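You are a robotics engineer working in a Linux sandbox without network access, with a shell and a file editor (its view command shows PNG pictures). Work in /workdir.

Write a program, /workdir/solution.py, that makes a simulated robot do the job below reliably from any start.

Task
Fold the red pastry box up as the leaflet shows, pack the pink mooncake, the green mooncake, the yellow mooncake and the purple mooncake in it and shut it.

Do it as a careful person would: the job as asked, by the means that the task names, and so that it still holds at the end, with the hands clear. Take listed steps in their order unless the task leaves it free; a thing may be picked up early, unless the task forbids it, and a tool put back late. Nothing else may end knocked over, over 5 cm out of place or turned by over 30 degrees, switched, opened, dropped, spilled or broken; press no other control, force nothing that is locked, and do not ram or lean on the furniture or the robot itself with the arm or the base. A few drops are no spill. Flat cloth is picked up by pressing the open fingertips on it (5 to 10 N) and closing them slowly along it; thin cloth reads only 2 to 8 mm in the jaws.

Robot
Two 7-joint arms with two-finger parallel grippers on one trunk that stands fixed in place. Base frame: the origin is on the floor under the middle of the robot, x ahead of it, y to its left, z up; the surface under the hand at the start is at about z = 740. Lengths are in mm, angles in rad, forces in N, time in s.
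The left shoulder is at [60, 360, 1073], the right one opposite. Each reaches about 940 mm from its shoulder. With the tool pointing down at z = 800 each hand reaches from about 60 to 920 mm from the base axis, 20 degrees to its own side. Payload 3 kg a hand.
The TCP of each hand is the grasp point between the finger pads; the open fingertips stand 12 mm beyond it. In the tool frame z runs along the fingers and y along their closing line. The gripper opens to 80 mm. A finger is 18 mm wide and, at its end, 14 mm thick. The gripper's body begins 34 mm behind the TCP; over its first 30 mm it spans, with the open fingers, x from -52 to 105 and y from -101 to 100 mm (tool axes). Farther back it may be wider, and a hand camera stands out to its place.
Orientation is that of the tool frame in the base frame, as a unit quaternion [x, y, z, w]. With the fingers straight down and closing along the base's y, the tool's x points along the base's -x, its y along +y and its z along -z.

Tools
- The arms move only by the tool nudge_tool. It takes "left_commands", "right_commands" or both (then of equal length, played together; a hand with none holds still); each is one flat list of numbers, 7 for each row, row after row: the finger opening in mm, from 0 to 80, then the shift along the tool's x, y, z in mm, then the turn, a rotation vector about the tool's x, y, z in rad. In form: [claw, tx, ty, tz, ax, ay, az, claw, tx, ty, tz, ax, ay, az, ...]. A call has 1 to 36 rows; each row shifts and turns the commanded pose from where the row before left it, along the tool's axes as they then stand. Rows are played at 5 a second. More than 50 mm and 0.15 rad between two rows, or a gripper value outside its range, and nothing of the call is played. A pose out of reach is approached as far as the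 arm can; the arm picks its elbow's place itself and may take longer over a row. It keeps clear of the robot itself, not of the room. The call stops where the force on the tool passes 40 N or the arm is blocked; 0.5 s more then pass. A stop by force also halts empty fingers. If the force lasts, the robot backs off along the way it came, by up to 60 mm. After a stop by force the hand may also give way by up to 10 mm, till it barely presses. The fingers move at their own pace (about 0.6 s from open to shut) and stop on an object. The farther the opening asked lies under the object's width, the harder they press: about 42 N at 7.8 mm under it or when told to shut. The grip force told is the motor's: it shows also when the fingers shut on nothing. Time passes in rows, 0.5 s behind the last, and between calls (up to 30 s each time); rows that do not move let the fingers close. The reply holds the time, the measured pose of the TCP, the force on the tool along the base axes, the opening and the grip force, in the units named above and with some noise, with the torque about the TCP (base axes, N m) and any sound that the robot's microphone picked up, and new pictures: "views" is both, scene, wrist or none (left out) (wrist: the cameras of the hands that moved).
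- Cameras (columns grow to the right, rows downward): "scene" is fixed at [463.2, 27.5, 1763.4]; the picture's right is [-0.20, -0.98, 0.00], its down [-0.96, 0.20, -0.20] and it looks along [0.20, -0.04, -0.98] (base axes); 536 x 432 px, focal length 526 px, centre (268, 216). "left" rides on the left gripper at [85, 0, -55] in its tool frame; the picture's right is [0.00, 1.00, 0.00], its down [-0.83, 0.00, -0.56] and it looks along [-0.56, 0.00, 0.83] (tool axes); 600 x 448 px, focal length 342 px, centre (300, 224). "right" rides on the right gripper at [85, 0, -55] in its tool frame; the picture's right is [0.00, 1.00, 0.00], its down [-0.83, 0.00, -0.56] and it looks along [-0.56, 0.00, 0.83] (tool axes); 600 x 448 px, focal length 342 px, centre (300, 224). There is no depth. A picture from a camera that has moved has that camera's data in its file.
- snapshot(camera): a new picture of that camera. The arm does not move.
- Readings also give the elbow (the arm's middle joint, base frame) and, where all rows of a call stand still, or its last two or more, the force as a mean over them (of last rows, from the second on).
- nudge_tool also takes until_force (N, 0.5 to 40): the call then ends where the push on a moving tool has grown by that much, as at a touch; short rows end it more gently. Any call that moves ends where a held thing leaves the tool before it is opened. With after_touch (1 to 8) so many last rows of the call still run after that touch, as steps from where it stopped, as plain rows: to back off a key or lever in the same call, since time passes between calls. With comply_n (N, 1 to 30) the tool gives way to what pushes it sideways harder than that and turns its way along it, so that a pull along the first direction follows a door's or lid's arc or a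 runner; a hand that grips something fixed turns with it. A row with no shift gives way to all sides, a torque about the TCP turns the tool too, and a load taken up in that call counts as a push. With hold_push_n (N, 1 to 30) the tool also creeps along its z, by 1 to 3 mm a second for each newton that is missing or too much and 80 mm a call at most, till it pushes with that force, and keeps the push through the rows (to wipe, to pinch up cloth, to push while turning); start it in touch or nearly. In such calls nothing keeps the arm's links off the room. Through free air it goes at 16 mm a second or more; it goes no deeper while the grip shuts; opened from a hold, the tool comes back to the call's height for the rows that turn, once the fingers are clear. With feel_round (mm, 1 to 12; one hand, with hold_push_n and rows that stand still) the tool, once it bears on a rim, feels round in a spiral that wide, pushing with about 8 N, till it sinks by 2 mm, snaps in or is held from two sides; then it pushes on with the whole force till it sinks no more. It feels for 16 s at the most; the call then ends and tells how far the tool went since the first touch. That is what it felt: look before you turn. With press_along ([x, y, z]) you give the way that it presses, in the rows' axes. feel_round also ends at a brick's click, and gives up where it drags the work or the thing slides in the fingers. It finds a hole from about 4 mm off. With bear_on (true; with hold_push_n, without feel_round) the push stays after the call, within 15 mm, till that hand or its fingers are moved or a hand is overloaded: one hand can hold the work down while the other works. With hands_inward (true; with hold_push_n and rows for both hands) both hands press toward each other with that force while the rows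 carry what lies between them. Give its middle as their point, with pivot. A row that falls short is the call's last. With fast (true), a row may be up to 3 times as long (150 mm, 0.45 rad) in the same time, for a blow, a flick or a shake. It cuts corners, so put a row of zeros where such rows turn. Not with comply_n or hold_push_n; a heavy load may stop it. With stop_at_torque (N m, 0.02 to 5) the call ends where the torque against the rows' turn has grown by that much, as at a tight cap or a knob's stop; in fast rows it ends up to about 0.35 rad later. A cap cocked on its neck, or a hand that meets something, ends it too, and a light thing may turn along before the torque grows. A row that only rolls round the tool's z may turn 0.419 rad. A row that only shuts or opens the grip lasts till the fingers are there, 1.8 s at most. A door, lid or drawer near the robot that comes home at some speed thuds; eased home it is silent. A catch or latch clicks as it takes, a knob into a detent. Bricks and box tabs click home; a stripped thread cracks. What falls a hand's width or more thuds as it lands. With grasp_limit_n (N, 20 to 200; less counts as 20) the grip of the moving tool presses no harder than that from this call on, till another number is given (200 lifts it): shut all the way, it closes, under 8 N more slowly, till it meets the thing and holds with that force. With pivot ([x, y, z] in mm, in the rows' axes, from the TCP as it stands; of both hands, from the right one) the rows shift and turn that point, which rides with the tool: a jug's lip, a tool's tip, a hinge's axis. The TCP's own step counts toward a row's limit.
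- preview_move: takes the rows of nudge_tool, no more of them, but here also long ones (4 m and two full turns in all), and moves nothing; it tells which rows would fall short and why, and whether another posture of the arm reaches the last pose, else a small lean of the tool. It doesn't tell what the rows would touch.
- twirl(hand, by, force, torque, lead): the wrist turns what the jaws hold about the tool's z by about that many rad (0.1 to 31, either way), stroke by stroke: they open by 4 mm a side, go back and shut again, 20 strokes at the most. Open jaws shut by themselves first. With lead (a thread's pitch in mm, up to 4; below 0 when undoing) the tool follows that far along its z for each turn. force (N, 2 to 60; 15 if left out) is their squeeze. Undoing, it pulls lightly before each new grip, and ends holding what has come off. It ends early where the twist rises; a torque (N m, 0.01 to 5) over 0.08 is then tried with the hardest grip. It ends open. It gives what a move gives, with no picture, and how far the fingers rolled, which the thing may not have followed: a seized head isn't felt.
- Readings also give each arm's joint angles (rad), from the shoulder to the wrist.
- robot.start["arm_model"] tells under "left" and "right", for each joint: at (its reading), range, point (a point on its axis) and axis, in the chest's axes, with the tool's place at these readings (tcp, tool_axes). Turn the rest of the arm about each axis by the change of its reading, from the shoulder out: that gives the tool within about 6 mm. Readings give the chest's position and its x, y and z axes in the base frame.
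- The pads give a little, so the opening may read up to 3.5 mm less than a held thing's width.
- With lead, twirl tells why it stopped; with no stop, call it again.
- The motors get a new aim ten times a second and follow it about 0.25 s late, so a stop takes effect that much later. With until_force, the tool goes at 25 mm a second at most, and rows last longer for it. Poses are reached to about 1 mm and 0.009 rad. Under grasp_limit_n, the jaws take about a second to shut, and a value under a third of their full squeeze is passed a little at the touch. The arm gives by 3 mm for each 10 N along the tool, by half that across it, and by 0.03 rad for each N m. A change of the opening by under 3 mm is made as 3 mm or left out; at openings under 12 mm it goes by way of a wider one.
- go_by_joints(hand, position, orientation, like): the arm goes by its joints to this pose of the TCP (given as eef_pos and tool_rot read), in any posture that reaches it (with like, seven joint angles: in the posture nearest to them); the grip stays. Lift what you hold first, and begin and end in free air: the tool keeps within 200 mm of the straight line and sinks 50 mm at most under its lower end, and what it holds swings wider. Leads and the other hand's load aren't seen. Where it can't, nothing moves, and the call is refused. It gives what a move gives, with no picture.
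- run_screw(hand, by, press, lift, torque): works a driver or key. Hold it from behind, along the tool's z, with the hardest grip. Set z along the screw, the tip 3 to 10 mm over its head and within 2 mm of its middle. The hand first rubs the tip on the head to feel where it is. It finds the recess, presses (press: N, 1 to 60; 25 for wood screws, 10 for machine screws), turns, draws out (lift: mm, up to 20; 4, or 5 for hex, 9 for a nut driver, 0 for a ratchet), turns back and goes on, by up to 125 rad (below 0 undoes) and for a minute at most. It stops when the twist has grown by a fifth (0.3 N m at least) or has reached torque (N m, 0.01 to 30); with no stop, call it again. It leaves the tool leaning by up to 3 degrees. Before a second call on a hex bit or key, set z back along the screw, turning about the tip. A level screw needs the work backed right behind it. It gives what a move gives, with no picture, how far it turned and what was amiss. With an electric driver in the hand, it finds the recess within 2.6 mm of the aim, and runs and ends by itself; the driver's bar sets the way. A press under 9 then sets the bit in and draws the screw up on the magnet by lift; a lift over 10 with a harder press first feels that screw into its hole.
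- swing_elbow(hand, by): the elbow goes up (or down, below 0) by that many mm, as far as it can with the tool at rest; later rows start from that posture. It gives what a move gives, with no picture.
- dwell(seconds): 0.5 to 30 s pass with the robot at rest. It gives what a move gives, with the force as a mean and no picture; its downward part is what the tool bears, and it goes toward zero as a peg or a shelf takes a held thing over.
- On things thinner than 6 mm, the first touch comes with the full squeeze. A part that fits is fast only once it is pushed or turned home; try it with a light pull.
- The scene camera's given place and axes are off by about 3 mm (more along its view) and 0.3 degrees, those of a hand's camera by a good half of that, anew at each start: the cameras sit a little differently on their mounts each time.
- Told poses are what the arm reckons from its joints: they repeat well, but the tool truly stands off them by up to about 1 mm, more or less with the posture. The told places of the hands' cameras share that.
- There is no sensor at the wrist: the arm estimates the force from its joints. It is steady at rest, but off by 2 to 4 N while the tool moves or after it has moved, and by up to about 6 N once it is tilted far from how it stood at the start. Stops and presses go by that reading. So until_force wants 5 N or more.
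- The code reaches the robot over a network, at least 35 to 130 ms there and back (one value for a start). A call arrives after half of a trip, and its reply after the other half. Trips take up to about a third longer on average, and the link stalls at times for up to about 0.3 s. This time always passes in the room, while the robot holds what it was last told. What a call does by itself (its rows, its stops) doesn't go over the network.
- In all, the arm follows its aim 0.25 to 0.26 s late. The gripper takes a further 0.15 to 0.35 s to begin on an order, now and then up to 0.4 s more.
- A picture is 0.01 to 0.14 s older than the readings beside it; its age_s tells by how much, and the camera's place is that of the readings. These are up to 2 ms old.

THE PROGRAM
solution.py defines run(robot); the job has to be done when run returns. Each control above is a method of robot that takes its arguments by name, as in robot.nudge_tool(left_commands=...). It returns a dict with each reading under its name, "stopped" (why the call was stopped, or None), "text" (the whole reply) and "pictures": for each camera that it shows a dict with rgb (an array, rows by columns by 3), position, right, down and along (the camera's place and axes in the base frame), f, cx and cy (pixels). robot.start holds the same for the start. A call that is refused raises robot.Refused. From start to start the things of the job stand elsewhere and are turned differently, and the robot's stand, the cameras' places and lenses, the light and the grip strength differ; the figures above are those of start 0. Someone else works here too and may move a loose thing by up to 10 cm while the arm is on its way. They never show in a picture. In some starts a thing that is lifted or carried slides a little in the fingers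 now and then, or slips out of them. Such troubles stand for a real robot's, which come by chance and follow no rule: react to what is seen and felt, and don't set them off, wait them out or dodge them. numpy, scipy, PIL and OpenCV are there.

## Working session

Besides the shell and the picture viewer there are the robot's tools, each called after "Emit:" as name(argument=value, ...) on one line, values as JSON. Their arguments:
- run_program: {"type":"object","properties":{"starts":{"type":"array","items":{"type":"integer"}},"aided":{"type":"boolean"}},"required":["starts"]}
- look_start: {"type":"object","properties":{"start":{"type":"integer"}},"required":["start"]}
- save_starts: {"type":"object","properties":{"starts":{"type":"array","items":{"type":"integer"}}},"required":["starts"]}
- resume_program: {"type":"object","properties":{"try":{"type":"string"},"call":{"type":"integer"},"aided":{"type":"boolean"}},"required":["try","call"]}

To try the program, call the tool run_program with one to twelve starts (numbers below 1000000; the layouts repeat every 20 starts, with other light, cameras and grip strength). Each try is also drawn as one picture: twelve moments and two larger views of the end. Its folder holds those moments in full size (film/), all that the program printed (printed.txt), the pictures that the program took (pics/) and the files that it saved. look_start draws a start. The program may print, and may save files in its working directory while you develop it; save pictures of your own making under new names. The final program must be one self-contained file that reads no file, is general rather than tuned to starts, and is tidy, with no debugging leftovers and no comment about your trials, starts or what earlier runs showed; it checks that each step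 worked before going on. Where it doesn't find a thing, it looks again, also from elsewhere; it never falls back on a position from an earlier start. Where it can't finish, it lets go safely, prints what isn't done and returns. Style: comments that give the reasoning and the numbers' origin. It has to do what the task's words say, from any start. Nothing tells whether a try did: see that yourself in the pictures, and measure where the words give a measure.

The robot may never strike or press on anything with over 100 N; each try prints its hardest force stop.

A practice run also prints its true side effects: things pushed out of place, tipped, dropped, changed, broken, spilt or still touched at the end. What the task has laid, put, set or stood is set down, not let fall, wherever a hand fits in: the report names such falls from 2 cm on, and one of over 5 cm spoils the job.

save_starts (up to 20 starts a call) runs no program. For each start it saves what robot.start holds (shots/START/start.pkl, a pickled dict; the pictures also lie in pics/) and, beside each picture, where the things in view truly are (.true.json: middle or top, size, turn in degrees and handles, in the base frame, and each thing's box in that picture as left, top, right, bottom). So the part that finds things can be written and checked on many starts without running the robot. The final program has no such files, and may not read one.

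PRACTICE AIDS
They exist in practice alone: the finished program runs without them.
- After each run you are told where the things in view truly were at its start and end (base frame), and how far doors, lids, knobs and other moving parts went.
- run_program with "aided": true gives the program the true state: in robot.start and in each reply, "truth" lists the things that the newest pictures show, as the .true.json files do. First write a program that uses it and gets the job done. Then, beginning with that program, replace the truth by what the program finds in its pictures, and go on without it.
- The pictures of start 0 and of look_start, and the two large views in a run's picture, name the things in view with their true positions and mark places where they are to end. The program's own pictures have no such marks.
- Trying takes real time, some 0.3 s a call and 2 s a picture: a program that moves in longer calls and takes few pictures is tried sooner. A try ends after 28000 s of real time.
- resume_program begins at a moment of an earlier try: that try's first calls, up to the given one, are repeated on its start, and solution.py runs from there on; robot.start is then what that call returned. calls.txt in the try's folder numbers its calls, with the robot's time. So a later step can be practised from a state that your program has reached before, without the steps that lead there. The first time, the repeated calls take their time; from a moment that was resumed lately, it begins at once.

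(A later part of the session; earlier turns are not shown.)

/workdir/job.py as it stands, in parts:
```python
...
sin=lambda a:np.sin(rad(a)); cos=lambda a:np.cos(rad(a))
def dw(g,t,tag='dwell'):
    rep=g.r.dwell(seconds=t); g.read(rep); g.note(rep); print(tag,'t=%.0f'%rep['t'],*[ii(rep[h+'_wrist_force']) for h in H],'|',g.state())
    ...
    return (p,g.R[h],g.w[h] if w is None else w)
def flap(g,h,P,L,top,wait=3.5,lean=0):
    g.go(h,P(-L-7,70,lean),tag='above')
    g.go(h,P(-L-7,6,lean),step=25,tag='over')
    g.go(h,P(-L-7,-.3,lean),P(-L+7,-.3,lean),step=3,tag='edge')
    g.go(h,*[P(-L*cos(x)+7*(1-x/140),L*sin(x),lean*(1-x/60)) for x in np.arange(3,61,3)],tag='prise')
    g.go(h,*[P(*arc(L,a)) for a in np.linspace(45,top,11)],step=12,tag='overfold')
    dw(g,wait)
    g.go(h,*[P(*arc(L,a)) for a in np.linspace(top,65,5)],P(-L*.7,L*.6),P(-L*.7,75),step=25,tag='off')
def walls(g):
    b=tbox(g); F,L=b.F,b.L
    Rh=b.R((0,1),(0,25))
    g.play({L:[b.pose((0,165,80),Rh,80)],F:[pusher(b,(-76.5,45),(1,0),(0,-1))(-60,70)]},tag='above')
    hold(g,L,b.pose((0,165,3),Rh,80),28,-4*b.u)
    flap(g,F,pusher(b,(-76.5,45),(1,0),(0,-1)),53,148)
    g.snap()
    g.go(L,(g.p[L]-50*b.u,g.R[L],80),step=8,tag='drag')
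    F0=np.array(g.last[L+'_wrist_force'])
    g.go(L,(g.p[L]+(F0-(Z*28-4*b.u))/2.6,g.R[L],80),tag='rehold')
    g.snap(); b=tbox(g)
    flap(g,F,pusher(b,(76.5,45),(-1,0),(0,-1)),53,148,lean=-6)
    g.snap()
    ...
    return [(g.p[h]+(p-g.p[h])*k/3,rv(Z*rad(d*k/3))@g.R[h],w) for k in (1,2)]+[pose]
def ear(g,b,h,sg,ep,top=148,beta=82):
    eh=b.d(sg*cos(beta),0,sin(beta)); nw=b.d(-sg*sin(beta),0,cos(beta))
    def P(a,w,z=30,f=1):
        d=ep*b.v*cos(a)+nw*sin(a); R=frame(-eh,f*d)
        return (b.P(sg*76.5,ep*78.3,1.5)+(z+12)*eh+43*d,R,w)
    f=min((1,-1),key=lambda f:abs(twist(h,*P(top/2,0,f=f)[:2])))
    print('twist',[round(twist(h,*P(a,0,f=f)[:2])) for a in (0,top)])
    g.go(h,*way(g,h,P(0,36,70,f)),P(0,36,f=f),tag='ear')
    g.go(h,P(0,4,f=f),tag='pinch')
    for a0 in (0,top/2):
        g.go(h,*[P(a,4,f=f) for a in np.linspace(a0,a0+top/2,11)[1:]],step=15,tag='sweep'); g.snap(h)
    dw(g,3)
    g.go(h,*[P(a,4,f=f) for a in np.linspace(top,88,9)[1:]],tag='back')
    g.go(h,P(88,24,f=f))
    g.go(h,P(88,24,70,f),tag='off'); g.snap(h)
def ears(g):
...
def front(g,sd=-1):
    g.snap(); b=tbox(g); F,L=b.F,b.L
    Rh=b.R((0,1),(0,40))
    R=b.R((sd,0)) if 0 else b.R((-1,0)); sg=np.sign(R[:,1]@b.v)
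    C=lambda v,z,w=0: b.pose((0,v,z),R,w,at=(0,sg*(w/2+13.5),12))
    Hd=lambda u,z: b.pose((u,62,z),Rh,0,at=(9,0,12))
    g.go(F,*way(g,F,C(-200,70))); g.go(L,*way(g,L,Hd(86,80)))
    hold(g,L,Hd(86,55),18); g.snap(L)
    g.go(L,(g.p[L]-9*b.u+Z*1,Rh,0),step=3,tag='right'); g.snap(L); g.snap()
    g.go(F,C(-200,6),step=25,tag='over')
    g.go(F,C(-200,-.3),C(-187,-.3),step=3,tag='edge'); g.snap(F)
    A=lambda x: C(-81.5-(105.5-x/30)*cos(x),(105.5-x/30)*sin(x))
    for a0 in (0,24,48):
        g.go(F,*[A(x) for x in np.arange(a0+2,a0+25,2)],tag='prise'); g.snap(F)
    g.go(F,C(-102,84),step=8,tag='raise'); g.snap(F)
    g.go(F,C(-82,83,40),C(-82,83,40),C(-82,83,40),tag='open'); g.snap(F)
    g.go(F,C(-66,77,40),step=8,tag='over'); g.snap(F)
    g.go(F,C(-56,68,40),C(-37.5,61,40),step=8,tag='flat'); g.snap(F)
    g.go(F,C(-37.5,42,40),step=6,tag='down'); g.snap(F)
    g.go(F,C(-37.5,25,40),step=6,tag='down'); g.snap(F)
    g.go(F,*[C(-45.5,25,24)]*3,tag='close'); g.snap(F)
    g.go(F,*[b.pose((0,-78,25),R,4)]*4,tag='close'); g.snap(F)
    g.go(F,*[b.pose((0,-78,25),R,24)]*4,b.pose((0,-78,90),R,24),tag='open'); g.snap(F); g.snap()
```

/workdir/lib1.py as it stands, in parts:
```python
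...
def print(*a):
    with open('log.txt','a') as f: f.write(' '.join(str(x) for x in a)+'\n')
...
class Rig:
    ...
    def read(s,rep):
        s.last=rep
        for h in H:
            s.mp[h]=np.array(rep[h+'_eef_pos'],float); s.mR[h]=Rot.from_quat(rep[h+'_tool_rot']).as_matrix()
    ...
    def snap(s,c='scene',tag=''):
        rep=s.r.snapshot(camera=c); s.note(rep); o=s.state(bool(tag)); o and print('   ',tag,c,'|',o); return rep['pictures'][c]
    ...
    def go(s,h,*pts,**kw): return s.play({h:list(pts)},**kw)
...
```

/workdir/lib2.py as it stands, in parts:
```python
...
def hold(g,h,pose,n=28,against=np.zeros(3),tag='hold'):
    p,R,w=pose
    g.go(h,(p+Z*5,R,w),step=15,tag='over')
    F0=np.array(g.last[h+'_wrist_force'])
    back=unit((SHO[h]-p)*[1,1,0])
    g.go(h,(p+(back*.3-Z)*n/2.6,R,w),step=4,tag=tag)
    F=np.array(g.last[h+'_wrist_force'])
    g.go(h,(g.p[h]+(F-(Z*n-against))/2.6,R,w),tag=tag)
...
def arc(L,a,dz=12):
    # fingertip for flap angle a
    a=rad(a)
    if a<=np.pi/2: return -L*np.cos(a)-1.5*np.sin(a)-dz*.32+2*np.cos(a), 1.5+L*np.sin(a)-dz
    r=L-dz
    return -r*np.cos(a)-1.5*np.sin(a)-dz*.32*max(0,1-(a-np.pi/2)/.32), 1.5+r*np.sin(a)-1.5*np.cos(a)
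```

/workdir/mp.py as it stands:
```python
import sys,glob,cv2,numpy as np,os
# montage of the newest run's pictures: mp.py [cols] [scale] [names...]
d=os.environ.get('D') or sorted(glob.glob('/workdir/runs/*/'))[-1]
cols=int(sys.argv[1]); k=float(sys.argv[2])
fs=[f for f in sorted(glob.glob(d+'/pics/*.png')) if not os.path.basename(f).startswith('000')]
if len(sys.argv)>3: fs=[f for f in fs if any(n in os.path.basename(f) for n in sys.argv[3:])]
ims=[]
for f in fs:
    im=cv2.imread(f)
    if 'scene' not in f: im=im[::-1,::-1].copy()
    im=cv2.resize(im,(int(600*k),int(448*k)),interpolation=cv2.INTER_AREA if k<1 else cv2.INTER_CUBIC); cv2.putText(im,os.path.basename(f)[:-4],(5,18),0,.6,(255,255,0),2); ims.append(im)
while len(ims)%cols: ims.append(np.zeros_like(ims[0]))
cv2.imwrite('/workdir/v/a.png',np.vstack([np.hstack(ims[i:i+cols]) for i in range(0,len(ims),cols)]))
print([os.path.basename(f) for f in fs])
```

```bash
cd /workdir && G='edge|prise|overf|dwell|off|S=' ./lg 4
```

```text
/workdir/runs/019_start17/
edge t=11 l e-5,1,1 F-11,2,4 | 
prise t=16 l e-2,1,1 F-6,1,2 | rS=60 box=502,-11,751,-179,t0
overfold t=19 l e-1,-1,3 F-1,-1,2 | rS=120
dwell t=23 0,0,2 6,1,25 | 
off t=25 l e-1,0,1 F1,0,-1 | rS=68
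overfold160 t=31 l e-2,-1,8 F-10,7,16 | rFE=-17 rBE=-17 rS=145
dwell t=33 -6,5,13 6,1,25 | rFE=-27 rBE=-27 rS=148
dwell t=37 -5,4,11 6,1,25 | rFE=-33 rBE=-34 rS=150
off t=39 l e0,0,0 F1,0,0 | rFE=-14 rBE=-14 rS=88
overfold172 t=45 l e-3,0,12 F-12,9,28 | rFE=-31 rBE=-32 rS=151
dwell t=47 -6,4,20 5,0,25 | rFE=-53 rBE=-54 rS=156
dwell t=50 -2,2,14 5,0,25 | rFE=-74 rBE=-74 rS=161
off t=53 l e-1,0,1 F0,0,0 | rFE=-38 rBE=-38 rS=95
/workdir/runs/019_start2/
edge t=12 l e-6,0,1 F-16,0,7 | 
prise t=17 l e-2,1,0 F-8,3,5 | rS=58 box=516,59,750,179,t0
overfold t=20 l e0,0,1 F-3,-1,4 | rS=119
dwell t=24 -3,-1,4 4,0,29 | 
off t=26 l e0,0,0 F-1,1,1 | rS=68
overfold160 t=32 l e-2,0,7 F-10,5,18 | rBE=-17 rS=145
dwell t=35 -8,2,15 4,0,29 | rBE=-27 rS=148
dwell t=38 -6,1,13 4,0,29 | rBE=-34 rS=150
off t=40 l e0,0,0 F1,2,1 | rBE=-13 rS=88
overfold172 t=46 l e-3,0,10 F-16,6,29 | rBE=-31 rS=151
dwell t=49 -9,4,20 4,-1,29 | rBE=-55 rS=157
dwell t=52 -5,2,15 4,-1,29 | rBE=-75 rS=162
off t=54 l e0,1,-1 F0,1,1 | rBE=-39 rS=95
/workdir/runs/019_start23/
edge t=11 l e-6,1,1 F-19,7,7 | 
prise t=16 l e-2,1,1 F-7,2,1 | rS=60 box=590,114,750,179,t0
overfold t=19 l e0,-1,2 F-3,0,2 | rS=119
dwell t=23 -2,0,1 6,0,27 | 
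off t=26 l e-1,0,0 F0,0,-1 | rS=68
overfold160 t=31 l e-2,-1,8 F-11,4,18 | rFE=-17 rBE=-17 rS=145
dwell t=33 -8,2,14 6,0,27 | rFE=-27 rBE=-27 rS=148
dwell t=37 -6,2,13 6,0,27 | rFE=-32 rBE=-32
off t=39 l e-1,0,0 F0,0,-2 | rFE=-13 rBE=-13 rS=88
overfold172 t=45 l e-2,-1,11 F-16,6,26 | rFE=-31 rBE=-31 rS=150
dwell t=47 -9,3,19 6,0,27 | rFE=-53 rBE=-53 rS=156
dwell t=51 -4,2,12 5,0,27 | rFE=-74 rBE=-74 rS=161
off t=54 l e0,0,0 F0,0,-1 | rFE=-38 rBE=-38 rS=95
/workdir/runs/019_start9/
edge t=11 l e-5,0,0 F-11,0,4 | box=565,202,750,180,t0
prise t=16 l e-2,0,0 F-7,1,3 | rS=60
overfold t=19 l e0,-1,2 F-2,0,6 | rS=120
dwell t=23 -2,-1,6 4,0,27 | 
off t=25 l e-1,0,1 F0,1,0 | rS=68
overfold160 t=31 l e-2,-1,7 F-10,3,19 | rFE=-16 rBE=-16 rS=145
dwell t=33 -6,2,15 4,0,27 | rFE=-26 rBE=-26 rS=148
dwell t=37 -5,2,14 4,0,27 | rFE=-30 rBE=-31
off t=39 l e-1,1,0 F-1,1,0 | rFE=-12 rBE=-13 rS=88
overfold172 t=45 l e-3,0,11 F-15,2,26 | rFE=-30 rBE=-30 rS=150
dwell t=47 -8,1,20 4,0,27 | rFE=-51 rBE=-51 rS=156
dwell t=50 -3,0,13 4,-1,27 | rFE=-73 rBE=-73 rS=161
off t=53 l e-1,0,0 F0,1,1 | rFE=-37 rBE=-37 rS=94
```

```bash
cd /workdir && python3 - <<'E'
s=open('/workdir/job.py').read()
s=s.replace("""    g.go(h,*[P(*arc(L,a)) for a in np.linspace(45,top,11)],step=12,tag='overfold')""","""    g.go(h,*[P(*arc(L,a)) for a in [*np.linspace(45,top-20,9),*np.linspace(top-16,top,6)]],step=12,tag='overfold')""")
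s=s.replace("53,148)","53,162,4.5)").replace("53,148,lean=-6)","53,162,4.5,lean=-6)")
s=s.replace("top=148,beta=82","top=146,beta=88,a0=-15")
s=s.replace("P(top/2,0,f=f)","P((top+a0)/2,0,f=f)").replace("for a in (0,top)])","for a in (a0,top)])")
s=s.replace("P(0,36,70,f)),P(0,36,f=f)","P(a0,44,70,f)),P(a0,44,f=f)").replace("g.go(h,P(0,4,f=f),tag='pinch')","g.go(h,P(a0,4,f=f),tag='pinch')")
s=s.replace("""    for a0 in (0,top/2):
        g.go(h,*[P(a,4,f=f) for a in np.linspace(a0,a0+top/2,11)[1:]],step=15,tag='sweep'); g.snap(h)""","""    g.go(h,*[P(a,4,f=f) for a in np.linspace(a0,top,23)[1:]],step=15,tag='sweep')""")
s=s.replace("Hd(86,80)","Hd(78,80)").replace("hold(g,L,Hd(86,55),18); g.snap(L)","hold(g,L,Hd(78,54),22)")
s=s.replace("    g.go(L,(g.p[L]-9*b.u+Z*1,Rh,0),step=3,tag='right'); g.snap(L); g.snap()\n","")
open('/workdir/job.py','w').write(s)
E
cat > solution.py <<'E'
import sys
sys.path.insert(0,'/workdir')
from job import *
def run(robot):
    g=Rig(robot)
    walls(g); ears(g); g.snap('scene','ears'); front(g); g.snap('scene','end')
E
```

```text
(no output)
```

Emit:
run_program(starts=[3], aided=true)

```text
start 3: the program ran to its end; ended at 11 s after 9 calls; force stops 1, the hardest at 40 N; side effects: mc board is still touched; pastry box lid is still touched; picture: runs/020_start3/film.png
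truly, at the start (base frame, mm): red pastry box middle [587.0, 116.0, 750.0], turned 180.0 degrees; pink mooncake middle [513.0, 362.0, 760.0], turned 149.0 degrees; red pastry box inside top [587.0, 114.0, 752.0], turned 180.0 degrees; green mooncake middle [546.0, -371.0, 757.0], turned -61.0 degrees; yellow mooncake middle [737.0, 293.0, 760.0], turned -5.0 degrees; purple mooncake middle [748.0, -278.0, 759.0], turned -95.0 degrees; red pastry box lid flap middle [585.0, -194.0, 750.0], turned to 0.0 degrees (shut 90.0, open 0.0); red pastry box right lid wing middle [493.0, -98.0, 750.0], turned to 0.0 degrees (shut 90.0, open 0.0); red pastry box lid middle [585.0, -95.0, 750.0], turned to 0.0 degrees (shut 90.0, open 0.0); red pastry box left lid wing middle [678.0, -99.0, 750.0], turned to 0.0 degrees (shut 90.0, open 0.0); red pastry box right back ear middle [483.0, 9.0, 750.0], turned to 0.0 degrees (shut 90.0, open 0.0); red pastry box back wall middle [586.0, 8.0, 750.0], turned to -0.0 degrees (shut 90.0, open 0.0); red pastry box right front ear middle [484.0, 224.0, 750.0], turned to -0.0 degrees (shut 90.0, open 0.0); maple pastry board middle [586.0, 22.0, 744.0], turned -90.0 degrees; red pastry box inner wall middle [588.0, 283.0, 750.0], turned to 0.0 degrees (shut 90.0, open 0.0); red pastry box wall top middle [588.0, 254.0, 750.0], turned to 0.0 degrees (shut 90.0, open 0.0)
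truly, at the end (base frame, mm): red pastry box middle [592.0, 115.0, 751.0], turned 179.0 degrees; pink mooncake middle [514.0, 362.0, 760.0], turned 149.0 degrees; red pastry box inside top [592.0, 113.0, 752.0], turned 179.0 degrees; green mooncake middle [546.0, -371.0, 757.0], turned -61.0 degrees; yellow mooncake middle [737.0, 293.0, 760.0], turned -5.0 degrees; purple mooncake middle [748.0, -278.0, 759.0], turned -95.0 degrees; red pastry box lid middle [590.0, -96.0, 750.0], turned to 0.0 degrees (shut 90.0, open 0.0); red pastry box right side middle [489.0, 116.0, 750.0], turned to -0.0 degrees (shut 90.0, open 0.0); red pastry box back wall middle [591.0, 7.0, 750.0], turned to -0.0 degrees (shut 90.0, open 0.0); red pastry box right back ear middle [488.0, 8.0, 751.0], turned to 0.0 degrees (shut 90.0, open 0.0); maple pastry board middle [586.0, 22.0, 744.0], turned -90.0 degrees; red pastry box right lid wing middle [498.0, -99.0, 751.0], turned to 0.1 degrees (shut 90.0, open 0.0); red pastry box left lid wing middle [683.0, -100.0, 751.0], turned to 0.1 degrees (shut 90.0, open 0.0); red pastry box left back ear middle [694.0, 7.0, 751.0], turned to 0.0 degrees (shut 90.0, open 0.0); red pastry box lid flap middle [589.0, -195.0, 750.0], turned to 0.0 degrees (shut 90.0, open 0.0); red pastry box right front ear middle [490.0, 223.0, 750.0], turned to 0.0 degrees (shut 90.0, open 0.0)
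truly, parts that move: red pastry box lid flap turns from 90 (shut) to 0 (open) degrees: 0 at the start, 0 to 0 on the way, 0 at the end; red pastry box right lid wing turns from 90 (shut) to 0 (open) degrees: 0 at the start, 0 to 0.1 on the way, 0.1 at the end; red pastry box lid turns from 90 (shut) to 0 (open) degrees: 0 at the start, 0 to 0 on the way, 0 at the end; red pastry box left lid wing turns from 90 (shut) to 0 (open) degrees: 0 at the start, 0 to 0.1 on the way, 0.1 at the end; red pastry box right back ear turns from 90 (shut) to 0 (open) degrees: 0 at the start, 0 to 0 on the way, 0 at the end; red pastry box back wall turns from 90 (shut) to 0 (open) degrees: -0 at the start, -0 to -0 on the way, -0 at the end; red pastry box right front ear turns from 90 (shut) to 0 (open) degrees: -0 at the start, -0 to -0 on the way, 0 at the end; red pastry box inner wall turns from 90 (shut) to 0 (open) degrees: 0 at the start, 0 to 0 on the way, 0 at the end
```

```bash
cd /workdir && ./lg | grep -vE '^(over|above|twist|ear |pinch|back)'; python3 mp.py 4 .6 left right
```

```text
/workdir/runs/020_start3/
hold t=6 r e3,1,15 F0,-1,32 | 
hold t=7 r e5,2,13 F4,2,28 | 
edge t=11 l e-8,1,1 F0,0,-1 STOP stopped in row 7 (left hand): the force on the tool passed its limit at 40 N (the readings are from after the  | box=592,115,751,179,t0
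['010_left.png']
```

View /workdir/v/a.png

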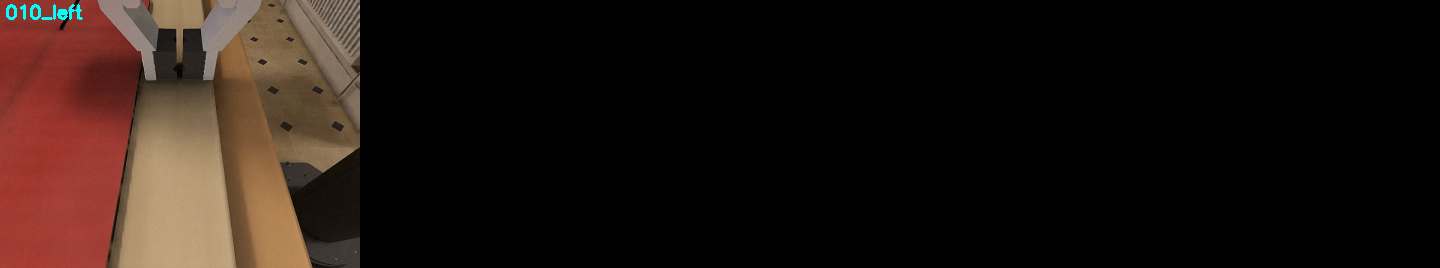

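```bash
cd /workdir && python3 - <<'E'
s=open('/workdir/job.py').read()
a=s.index('def flap('); b=s.index("    g.go(h,*[P(*arc(L,a)) for a in [*np")
s=s[:a]+'''def edge(g,h,P,s0,pre=4.5):
    """P(s,z): lean on the edge expected at s0; returns where it truly is"""
    g.go(h,P(s0-6,6),step=25,tag='over')
    g.go(h,P(s0-6,1),P(s0-2,1),step=4)
    d=P(1,0)[0]-P(0,0)[0]; s=s0+3
    for i in range(5):
        g.go(h,P(s,1),step=1.5,tag='edge')
        e=(g.p[h]-g.mp[h])@d
        if e>pre-1.2: break
        s+=pre-max(e,1)
    return s-e
def flap(g,h,P,L,top,wait=3.5,lean=0):
    g.go(h,P(-L-7,70,lean),tag='above')
    d=edge(g,h,lambda s,z:P(s,z,lean),-L)+L; print('edge at',d)
    g.go(h,*[P(d*(1-x/90)-L*cos(x)+5*(1-x/140),1+L*sin(x),lean*(1-x/60)) for x in np.arange(3,61,3)],tag='prise')
'''+s[b:]
s=s.replace("""    g.go(F,C(-200,6),step=25,tag='over')
    g.go(F,C(-200,-.3),C(-187,-.3),step=3,tag='edge'); g.snap(F)
    A=lambda x: C(-81.5-(105.5-x/30)*cos(x),(105.5-x/30)*sin(x))""","""    d=edge(g,F,C,-192,4)+192; print('edge at',d)
    A=lambda x: C(d-81.5-(106.5-x/30)*cos(x),1+(106.5-x/30)*sin(x))""")
open('/workdir/job.py','w').write(s)
E
```

```text
(no output)
```

Emit:
run_program(starts=[3], aided=true)

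```text
start 3: the program ran to its end; ended at 170 s after 109 calls; force stops 0; side effects: none; picture: runs/021_start3/film.png
truly, at the start (base frame, mm): red pastry box middle [587.0, 116.0, 750.0], turned 180.0 degrees; pink mooncake middle [513.0, 362.0, 760.0], turned 149.0 degrees; red pastry box inside top [587.0, 114.0, 752.0], turned 180.0 degrees; green mooncake middle [546.0, -371.0, 757.0], turned -61.0 degrees; yellow mooncake middle [737.0, 293.0, 760.0], turned -5.0 degrees; purple mooncake middle [748.0, -278.0, 759.0], turned -95.0 degrees; red pastry box lid flap middle [585.0, -194.0, 750.0], turned to 0.0 degrees (shut 90.0, open 0.0); red pastry box right lid wing middle [493.0, -98.0, 750.0], turned to 0.0 degrees (shut 90.0, open 0.0); red pastry box lid middle [585.0, -95.0, 750.0], turned to 0.0 degrees (shut 90.0, open 0.0); red pastry box left lid wing middle [678.0, -99.0, 750.0], turned to 0.0 degrees (shut 90.0, open 0.0); red pastry box right back ear middle [483.0, 9.0, 750.0], turned to 0.0 degrees (shut 90.0, open 0.0); red pastry box back wall middle [586.0, 8.0, 750.0], turned to -0.0 degrees (shut 90.0, open 0.0); red pastry box right front ear middle [484.0, 224.0, 750.0], turned to -0.0 degrees (shut 90.0, open 0.0); maple pastry board middle [586.0, 22.0, 744.0], turned -90.0 degrees; red pastry box inner wall middle [588.0, 283.0, 750.0], turned to 0.0 degrees (shut 90.0, open 0.0); red pastry box wall top middle [588.0, 254.0, 750.0], turned to 0.0 degrees (shut 90.0, open 0.0)
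truly, at the end (base frame, mm): red pastry box middle [550.0, 94.0, 750.0], turned 178.0 degrees; pink mooncake middle [514.0, 362.0, 760.0], turned 149.0 degrees; red pastry box inside top [550.0, 92.0, 752.0], turned 178.0 degrees; green mooncake middle [546.0, -372.0, 757.0], turned -61.0 degrees; yellow mooncake middle [737.0, 293.0, 760.0], turned -5.0 degrees; purple mooncake middle [750.0, -278.0, 759.0], turned -96.0 degrees; red pastry box left side middle [651.0, 91.0, 761.0], turned to 22.4 degrees (shut 90.0, open 0.0); maple pastry board middle [586.0, 22.0, 744.0], turned -90.0 degrees; red pastry box left back ear middle [647.0, -16.0, 761.0], turned to 0.6 degrees (shut 90.0, open 0.0); red pastry box front wall middle [553.0, 202.0, 751.0], turned to 0.2 degrees (shut 90.0, open 0.0); red pastry box wall top middle [554.0, 232.0, 751.0], turned to 0.0 degrees (shut 90.0, open 0.0); red pastry box back wall middle [547.0, -14.0, 750.0], turned to 0.0 degrees (shut 90.0, open 0.0); red pastry box inner wall middle [554.0, 262.0, 751.0], turned to -0.0 degrees (shut 90.0, open 0.0); red pastry box left front ear middle [654.0, 199.0, 761.0], turned to 0.0 degrees (shut 90.0, open 0.0); red pastry box right front ear middle [452.0, 204.0, 760.0], turned to -0.0 degrees (shut 90.0, open 0.0); red pastry box right side middle [448.0, 97.0, 760.0], turned to 20.7 degrees (shut 90.0, open 0.0)
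truly, parts that move: red pastry box lid flap turns from 90 (shut) to 0 (open) degrees: 0 at the start, 0 to 0 on the way, 0 at the end; red pastry box right lid wing turns from 90 (shut) to 0 (open) degrees: 0 at the start, 0 to 0.2 on the way, 0.2 at the end; red pastry box lid turns from 90 (shut) to 0 (open) degrees: 0 at the start, 0 to 0.1 on the way, -0 at the end; red pastry box left lid wing turns from 90 (shut) to 0 (open) degrees: 0 at the start, 0 to 0.1 on the way, 0.1 at the end; red pastry box right back ear turns from 90 (shut) to 0 (open) degrees: 0 at the start, 0 to 0 on the way, 0 at the end; red pastry box back wall turns from 90 (shut) to 0 (open) degrees: -0 at the start, -0.1 to -0 on the way, 0 at the end; red pastry box right front ear turns from 90 (shut) to 0 (open) degrees: -0 at the start, -0 to -0 on the way, -0 at the end; red pastry box inner wall turns from 90 (shut) to 0 (open) degrees: 0 at the start, 0 to 0 on the way, -0 at the end
```

```bash
cd /workdir && ./lg | grep -vE '^(above|twist|ear |pinch|back)'; python3 mp.py 4 .6 left right
```

```text
/workdir/runs/021_start3/
over t=5 r e0,0,0 F2,-2,2 | 
hold t=6 r e3,1,15 F0,-1,32 | 
hold t=7 r e5,2,13 F4,2,28 | 
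over t=9 l e-1,0,0 F1,1,0 | 
edge t=11 l e-3,0,0 F-6,1,0 | 
edge t=12 l e-4,0,0 F-9,2,1 | 
edge at 0.7134939281013288
prise t=17 l e0,0,0 F-1,1,-2 | rS=21 box=590,115,751,179,t0
overfold t=21 l e0,0,0 F0,0,0 | 
dwell t=26 0,0,0 5,1,28 | 
off t=28 l e0,0,0 F2,1,-2 | 
drag t=30 r e8,-1,13 F13,-1,25 | box=550,112,750,178,t0
rehold t=31 r e1,-1,14 F-6,-7,34 | 
over t=34 l e0,-1,0 F1,2,0 | 
edge t=36 l e2,1,0 F9,-1,-2 | 
edge t=37 l e4,1,1 F12,1,-1 | lS=2
edge at 1.0185070076049598
prise t=42 l e0,0,0 F1,0,-1 | lS=22 box=548,113,750,179,t0
overfold t=46 l e-1,0,0 F1,1,0 | 
dwell t=51 1,1,0 -3,-4,31 | 
off t=54 l e0,0,-1 F0,0,-1 | box=550,114,750,178,t0
sweep t=62 l e0,-1,-1 F1,2,-1 w4.1,0.0 | 
dwell t=66 1,2,-2 -2,-4,31 | 
off t=70 l e0,-1,-1 F1,0,-1 w24.0,0.1 | 
sweep t=80 l e0,-2,-1 F0,1,-1 w4.1,0.0 | 
dwell t=83 0,0,-1 0,-1,30 | 
off t=87 l e-1,-3,-1 F2,0,-1 w24.0,0.1 | 
release t=89 r e0,-1,0 F2,0,0 | 
over t=95 l e0,-3,-1 F1,0,1 | 
hold t=96 l e1,-4,10 F0,-4,28 | 
hold t=97 l e2,-2,5 F1,1,17 | 
sweep t=105 r e0,1,0 F1,-2,2 w4.1,0.1 | 
dwell t=108 1,1,17 1,-1,2 | 
off t=112 r e0,0,0 F1,0,0 w24.0,0.0 | 
sweep t=121 r e0,2,0 F0,-1,1 w4.1,0.0 | 
dwell t=125 1,1,17 0,-1,1 | 
off t=129 r e0,2,-1 F2,-1,0 w24.0,0.3 | 
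release t=131 l e-1,-3,-1 F-1,0,0 | 
    ears scene | rS=21 box=551,113,750,178,t0
over t=138 r e0,1,0 F3,-1,2 | 
hold t=139 r e0,1,0 F4,-1,1 | 
hold t=140 r e0,1,0 F2,0,0 | 
over t=141 l e1,0,1 F1,0,0 | 
edge t=144 l e0,-1,1 F0,1,-1 | box=550,110,750,178,t0
edge t=145 l e0,0,0 F0,2,-1 | box=550,107,750,178,t0
edge t=146 l e1,0,0 F-1,3,-2 | box=550,104,750,178,t0
edge t=147 l e1,0,0 F0,3,-2 | box=550,101,750,178,t0
edge t=148 l e1,0,0 F0,2,-2 | box=550,98,750,178,t0
edge at 17.883316363090103
prise t=150 l e0,0,1 F-1,1,-2 | box=550,94,750,178,t0
prise t=154 l e0,0,0 F1,2,-2 | 
prise t=156 l e0,0,0 F1,2,-2 | 
raise t=158 l e0,0,0 F0,0,0 | 
open t=159 l e0,0,0 F0,0,-1 w40.0,0.0 | 
over t=160 l e0,0,1 F1,0,0 w40.0,0.0 | 
flat t=162 l e0,0,0 F0,0,-1 w40.0,0.0 | 
down t=163 l e1,0,1 F0,0,0 w40.0,0.0 | 
down t=164 l e0,0,0 F0,0,0 w40.0,0.1 | 
close t=166 l e0,0,0 F0,0,-1 w24.0,0.0 | 
close t=168 l e0,0,0 F0,-1,-2 w4.1,0.1 | 
open t=170 l e0,0,0 F0,0,-2 w24.0,0.1 | 
    end scene | rS=21 lS=22 box=550,94,750,178,t0
['045_left.png', '056_left.png', '057_left.png', '074_right.png', '084_right.png', '085_right.png', '105_left.png', '108_left.png', '110_left.png', '112_left.png', '114_left.png', '116_left.png', '119_left.png', '121_left.png', '123_left.png', '125_left.png', '127_left.png', '129_left.png']
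```

View /workdir/v/a.png

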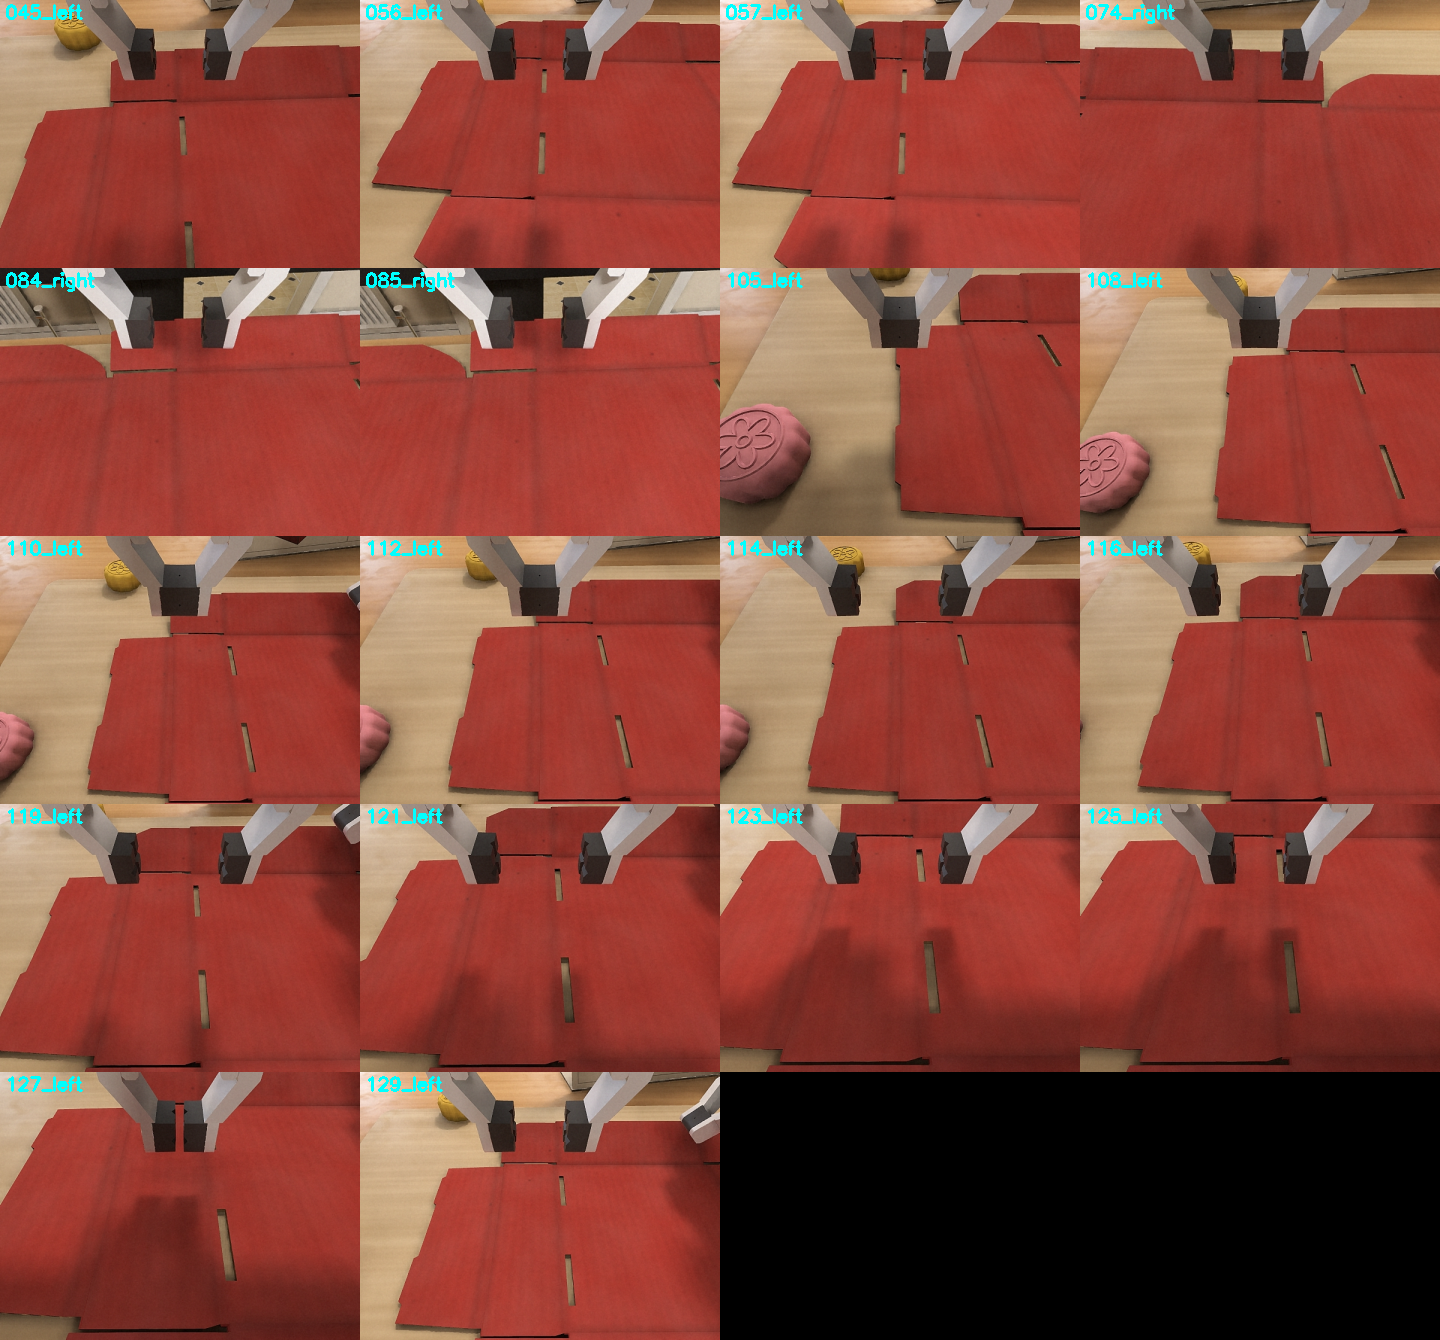

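```bash
cd /workdir && python3 - <<'E'
s=open('/workdir/job.py').read()
a=s.index('def edge('); b=s.index("    dw(g,wait)")
s=s[:a]+'''def edge(g,h,P,s0,pre=4.5):
    """P(s,z): lean on the edge expected at s0; returns where it truly is, and the board's height"""
    g.go(h,P(s0-6,5),step=25,tag='over')
    g.go(h,P(s0-6,-1.5),step=1.7,tag='board'); z=-1.5+g.mp[h][2]-g.p[h][2]
    d=P(1,0)[0]-P(0,0)[0]; s=s0+3
    for i in range(4):
        g.go(h,P(s,z-.1),step=1.5,tag='edge')
        e=(g.p[h]-g.mp[h])@d
        if e>pre-1.2: break
        s+=pre-max(e,1)
    else: raise SystemExit
    print('edge at',s-e-s0,z)
    return s-e-s0,z-.1
def flap(g,h,P,L,top,wait=3.5,lean=0):
    g.go(h,P(-L-7,70,lean),tag='above')
    d,z=edge(g,h,lambda s,z:P(s,z,lean),-L)
    g.go(h,*[P(d-L*cos(x)+6*(1-x/140),z+L*sin(x),lean*(1-x/60)) for x in np.arange(3,49,3)],tag='prise')
    g.go(h,P(-L-3,.55*L),P(-L-3,5),P(-L+6,6),P(-L+9,14),P(*arc(L,45)),step=8,tag='again')
    g.go(h,*[P(*arc(L,a)) for a in [*np.linspace(45,top-20,9),*np.linspace(top-16,top,6)]],step=12,tag='overfold')
'''+s[b:]
s=s.replace("""    d=edge(g,F,C,-192,4)+192; print('edge at',d)
    A=lambda x: C(d-81.5-(106.5-x/30)*cos(x),1+(106.5-x/30)*sin(x))""","""    d,z=edge(g,F,C,-192,4)
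    A=lambda x: C(d-81.5-(106-x/30)*cos(x),z+(106-x/30)*sin(x))""")
s=s.replace("    g.snap()\n    g.go(L,(g.p[L]-50","    g.snap(F)\n    g.go(L,(g.p[L]-50")
s=s.replace("    g.snap()\ndef twist","    g.snap(F); g.snap()\n    if min(g.T['rS']['now'],g.T['lS']['now'])<70: raise SystemExit\ndef twist")
open('/workdir/job.py','w').write(s)
E
```

```text
(no output)
```

Emit:
run_program(starts=[3], aided=true)

```text
start 3: the program ran to its end; ended at 169 s after 101 calls; force stops 1, the hardest at 48 N; side effects: pastry box inner is still touched; pastry box left side is still touched; picture: runs/022_start3/film.png
truly, at the start (base frame, mm): red pastry box middle [587.0, 116.0, 750.0], turned 180.0 degrees; pink mooncake middle [513.0, 362.0, 760.0], turned 149.0 degrees; red pastry box inside top [587.0, 114.0, 752.0], turned 180.0 degrees; green mooncake middle [546.0, -371.0, 757.0], turned -61.0 degrees; yellow mooncake middle [737.0, 293.0, 760.0], turned -5.0 degrees; purple mooncake middle [748.0, -278.0, 759.0], turned -95.0 degrees; red pastry box lid flap middle [585.0, -194.0, 750.0], turned to 0.0 degrees (shut 90.0, open 0.0); red pastry box right lid wing middle [493.0, -98.0, 750.0], turned to 0.0 degrees (shut 90.0, open 0.0); red pastry box lid middle [585.0, -95.0, 750.0], turned to 0.0 degrees (shut 90.0, open 0.0); red pastry box left lid wing middle [678.0, -99.0, 750.0], turned to 0.0 degrees (shut 90.0, open 0.0); red pastry box right back ear middle [483.0, 9.0, 750.0], turned to 0.0 degrees (shut 90.0, open 0.0); red pastry box back wall middle [586.0, 8.0, 750.0], turned to -0.0 degrees (shut 90.0, open 0.0); red pastry box right front ear middle [484.0, 224.0, 750.0], turned to -0.0 degrees (shut 90.0, open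 0.0); maple pastry board middle [586.0, 22.0, 744.0], turned -90.0 degrees; red pastry box inner wall middle [588.0, 283.0, 750.0], turned to 0.0 degrees (shut 90.0, open 0.0); red pastry box wall top middle [588.0, 254.0, 750.0], turned to 0.0 degrees (shut 90.0, open 0.0)
truly, at the end (base frame, mm): red pastry box middle [549.0, 103.0, 750.0], turned -179.0 degrees; red pastry box inside top [549.0, 101.0, 752.0], turned -179.0 degrees; green mooncake middle [546.0, -372.0, 757.0], turned -61.0 degrees; yellow mooncake middle [737.0, 293.0, 760.0], turned -5.0 degrees; purple mooncake middle [750.0, -278.0, 759.0], turned -96.0 degrees; red pastry box wall top middle [548.0, 177.0, 805.0], turned to 54.2 degrees (shut 90.0, open 0.0); red pastry box inner wall middle [549.0, 149.0, 816.0], turned to 10.7 degrees (shut 90.0, open 0.0); red pastry box left back ear middle [604.0, 21.0, 783.0], turned to 80.8 degrees (shut 90.0, open 0.0); red pastry box front wall middle [548.0, 182.0, 777.0], turned to 95.2 degrees (shut 90.0, open 0.0); red pastry box left front ear middle [606.0, 169.0, 782.0], turned to 116.9 degrees (shut 90.0, open 0.0); red pastry box left side middle [632.0, 104.0, 776.0], turned to 76.3 degrees (shut 90.0, open 0.0); red pastry box right front ear middle [490.0, 164.0, 781.0], turned to 125.9 degrees (shut 90.0, open 0.0); maple pastry board middle [586.0, 22.0, 744.0], turned -90.0 degrees; red pastry box back wall middle [550.0, -5.0, 751.0], turned to 0.1 degrees (shut 90.0, open 0.0); red pastry box right side middle [467.0, 102.0, 777.0], turned to 78.8 degrees (shut 90.0, open 0.0); red pastry box right back ear middle [497.0, 20.0, 782.0], turned to 81.9 degrees (shut 90.0, open 0.0)
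truly, parts that move: red pastry box lid flap turns from 90 (shut) to 0 (open) degrees: 0 at the start, 0 to 0.1 on the way, 0.1 at the end; red pastry box right lid wing turns from 90 (shut) to 0 (open) degrees: 0 at the start, 0 to 0.1 on the way, 0.1 at the end; red pastry box lid turns from 90 (shut) to 0 (open) degrees: 0 at the start, 0 to 2.7 on the way, -0 at the end; red pastry box left lid wing turns from 90 (shut) to 0 (open) degrees: 0 at the start, 0 to 0.1 on the way, 0.1 at the end; red pastry box right back ear turns from 90 (shut) to 0 (open) degrees: 0 at the start, -33.4 to 81.9 on the way, 81.9 at the end; red pastry box back wall turns from 90 (shut) to 0 (open) degrees: -0 at the start, -2.1 to 0.9 on the way, 0.1 at the end; red pastry box right front ear turns from 90 (shut) to 0 (open) degrees: -0 at the start, -33 to 139 on the way, 125.9 at the end; red pastry box inner wall turns from 90 (shut) to 0 (open) degrees: 0 at the start, 0 to 14.3 on the way, 10.7 at the end
```

```bash
cd /workdir && ./lg | grep -vE '^(above|twist|ear |pinch|back|over t|hold)'; python3 - <<'E'
import glob,os,subprocess
d=sorted(glob.glob('/workdir/runs/*/'))[-1]
fs=[os.path.basename(f)[:-4] for f in sorted(glob.glob(d+'pics/*left.png'))][-8:]
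subprocess.run(['python3','mp.py','4','.6']+fs)
E
```

```text
/workdir/runs/022_start3/
board t=10 l e0,1,2 F-1,5,5 | 
edge t=12 l e-3,0,0 F-8,1,4 | 
edge t=13 l e-4,0,0 F-10,2,5 | 
edge at 0.4145737573201487 0.10000000000002274
prise t=17 l e-2,1,0 F-6,1,-1 | rS=46 box=591,114,750,178,t0
again t=20 l e-1,0,-1 F-2,-1,-3 | LID=3 rS=33 box=591,114,755,179,t2
overfold t=24 l e-2,-1,9 F-13,4,22 | rFE=-12 rBE=-12 LID=0 rS=144 box=591,114,750,179,t0
dwell t=29 -5,1,14 7,1,27 | rFE=-33 rBE=-33 rS=150
off t=31 l e0,0,-1 F0,0,-1 | rFE=-13 rBE=-13 rS=87
drag t=33 r e8,-2,13 F14,-1,27 | box=551,112,750,178,t0
rehold t=34 r e2,-1,13 F-2,-6,33 | 
board t=38 l e-1,0,2 F-2,2,2 | 
edge t=40 l e2,0,0 F8,0,0 | 
edge t=42 l e3,1,0 F12,0,-1 | 
edge t=42 l e4,2,1 F14,1,-1 | box=549,113,750,178,t0
edge at 4.462140024881755 0.15460300146742156
prise t=46 l e2,2,2 F8,4,0 | lS=51 box=546,113,752,179,t1
again t=50 l e-1,0,0 F2,0,-2 | LID=2 BW=-2 lS=35
overfold t=53 l e3,-1,11 F2,3,21 | lFE=-8 lBE=-8 LID=0 BW=-0 lS=142 box=546,113,750,179,t0
dwell t=58 -1,2,15 -2,-4,31 | lFE=-25 lBE=-26 lS=147
off t=61 l e-1,0,0 F0,1,0 | lFE=-9 lBE=-9 lS=85
sweep t=69 l e1,-1,-1 F0,0,-1 w4.9,2.0 | lFE=143 lS=83 box=548,114,751,179,t0
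dwell t=73 0,0,-1 -2,-5,31 | 
off t=77 l e0,-1,-1 F0,0,-1 w24.0,0.1 | lFE=81
sweep t=87 l e0,-2,0 F1,1,-1 w4.3,0.3 | rS=83
dwell t=91 2,1,-1 0,-2,30 | 
off t=95 l e-1,-2,0 F2,0,0 w24.0,0.1 | 
     left | rFE=83
release t=97 r e0,0,0 F1,-2,2 | 
sweep t=112 r e1,1,0 F1,0,1 w4.9,1.8 | lBE=142 lS=83
dwell t=116 0,0,16 1,-1,1 | 
off t=120 r e0,1,0 F0,-2,1 w24.0,0.0 | lBE=81
sweep t=129 r e0,2,0 F2,0,-1 w4.6,0.9 | 
dwell t=132 -1,0,16 2,0,-1 | 
off t=137 r e0,1,0 F1,0,1 w24.0,0.0 | 
     right | rBE=82
release t=138 l e-1,-2,0 F-1,-1,-1 | 
    ears scene | rFE=83 lFE=81 rBE=82 lBE=81 rS=83 lS=82 box=549,113,750,179,t0
board t=151 l e1,-1,2 F-3,1,7 | 
edge t=153 l e1,2,0 F0,8,2 | 
edge t=154 l e1,3,0 F-2,10,2 | lS=77
edge at 1.3295357227541444 0.2999999999999545
prise t=156 l e0,2,-1 F-1,7,-1 | IW=12 WT=12 FW=11 lS=75 box=548,110,750,179,t0
prise t=160 l e0,2,-1 F-4,6,1 | IW=14 WT=20 FW=29
prise t=162 l e0,0,0 F0,3,0 | IW=11 WT=24 FW=55
raise t=164 l e1,0,0 F2,2,0 | FW=62 rFE=84
open t=165 l e1,0,0 F0,2,1 w39.7,0.0 | IW=7 WT=20 FW=80 rFE=88 lFE=86
flat t=168 l e0,6,3 F-4,17,10 w36.2,0.0 | IW=13 WT=51 FW=96 rFE=139 lFE=117 rS=80 lS=76 box=547,106,750,-180,t0
down t=169 l e1,5,22 r0.03 F0,5,6 w38.9,0.0 STOP stopped in row 4 (left hand): the force on the tool passed its limit at 48 N (the readings are from after the  | IW=10 WT=54 rFE=131 box=549,103,750,-1
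     left | rFE=129 rS=79
['106_left.png', '108_left.png', '110_left.png', '112_left.png', '115_left.png', '117_left.png', '119_left.png', '122_left.png']
```

View /workdir/v/a.png

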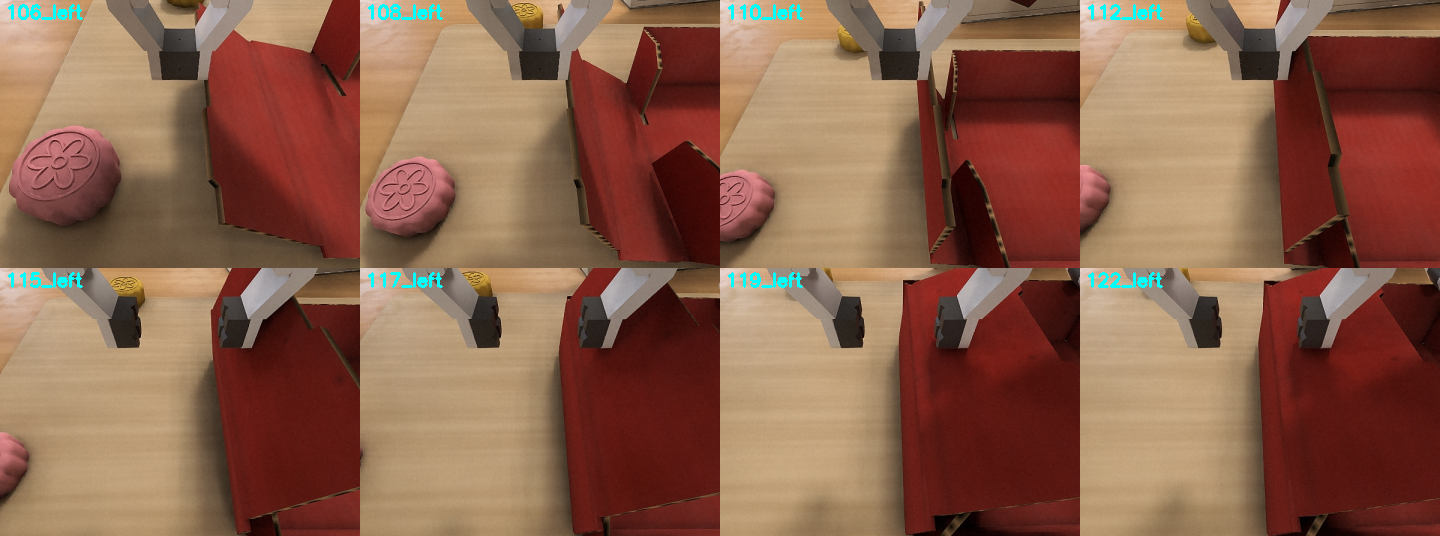

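```bash
cd /workdir && python3 - <<'E'
s=open('/workdir/job.py').read()
s=s.replace("*np.linspace(45,top-20,9),*np.linspace(top-16,top,6)]","*np.linspace(45,142,9),*np.linspace(144,top,26)]")
s=s.replace("53,162,4.5)","53,168,3)").replace("53,162,4.5,lean=-6)","53,169,3,lean=-6)")
s=s.replace("top=146,beta=88,a0=-15","top=146,beta=90,a0=-28")
s=s.replace("P(a0,44,70,f)),P(a0,44,f=f)","P(a0,56,70,f)),P(a0,56,f=f)")
s=s.replace("np.linspace(a0,top,23)","np.linspace(a0,top,25)")
s=s.replace("""    g.go(h,P(88,24,f=f))""","""    g.snap(h)
    g.go(h,P(88,24,f=f))""")
s=s.replace("hold(g,L,Hd(78,54),22)","hold(g,L,Hd(77,54),22,-5*b.u); g.snap(L,'held')")
open('/workdir/job.py','w').write(s)
E
cat > lastpics.py <<'E'
import glob,os,subprocess,sys
d=sorted(glob.glob('/workdir/runs/*/'))[-1]
n=int(sys.argv[1]); cam=sys.argv[2] if len(sys.argv)>2 else ''
fs=[os.path.basename(f)[:-4] for f in sorted(glob.glob(d+f'pics/*{cam}.png'))][-n:]
subprocess.run(['python3','/workdir/mp.py','4','.6']+fs)
E
```

```text
(no output)
```

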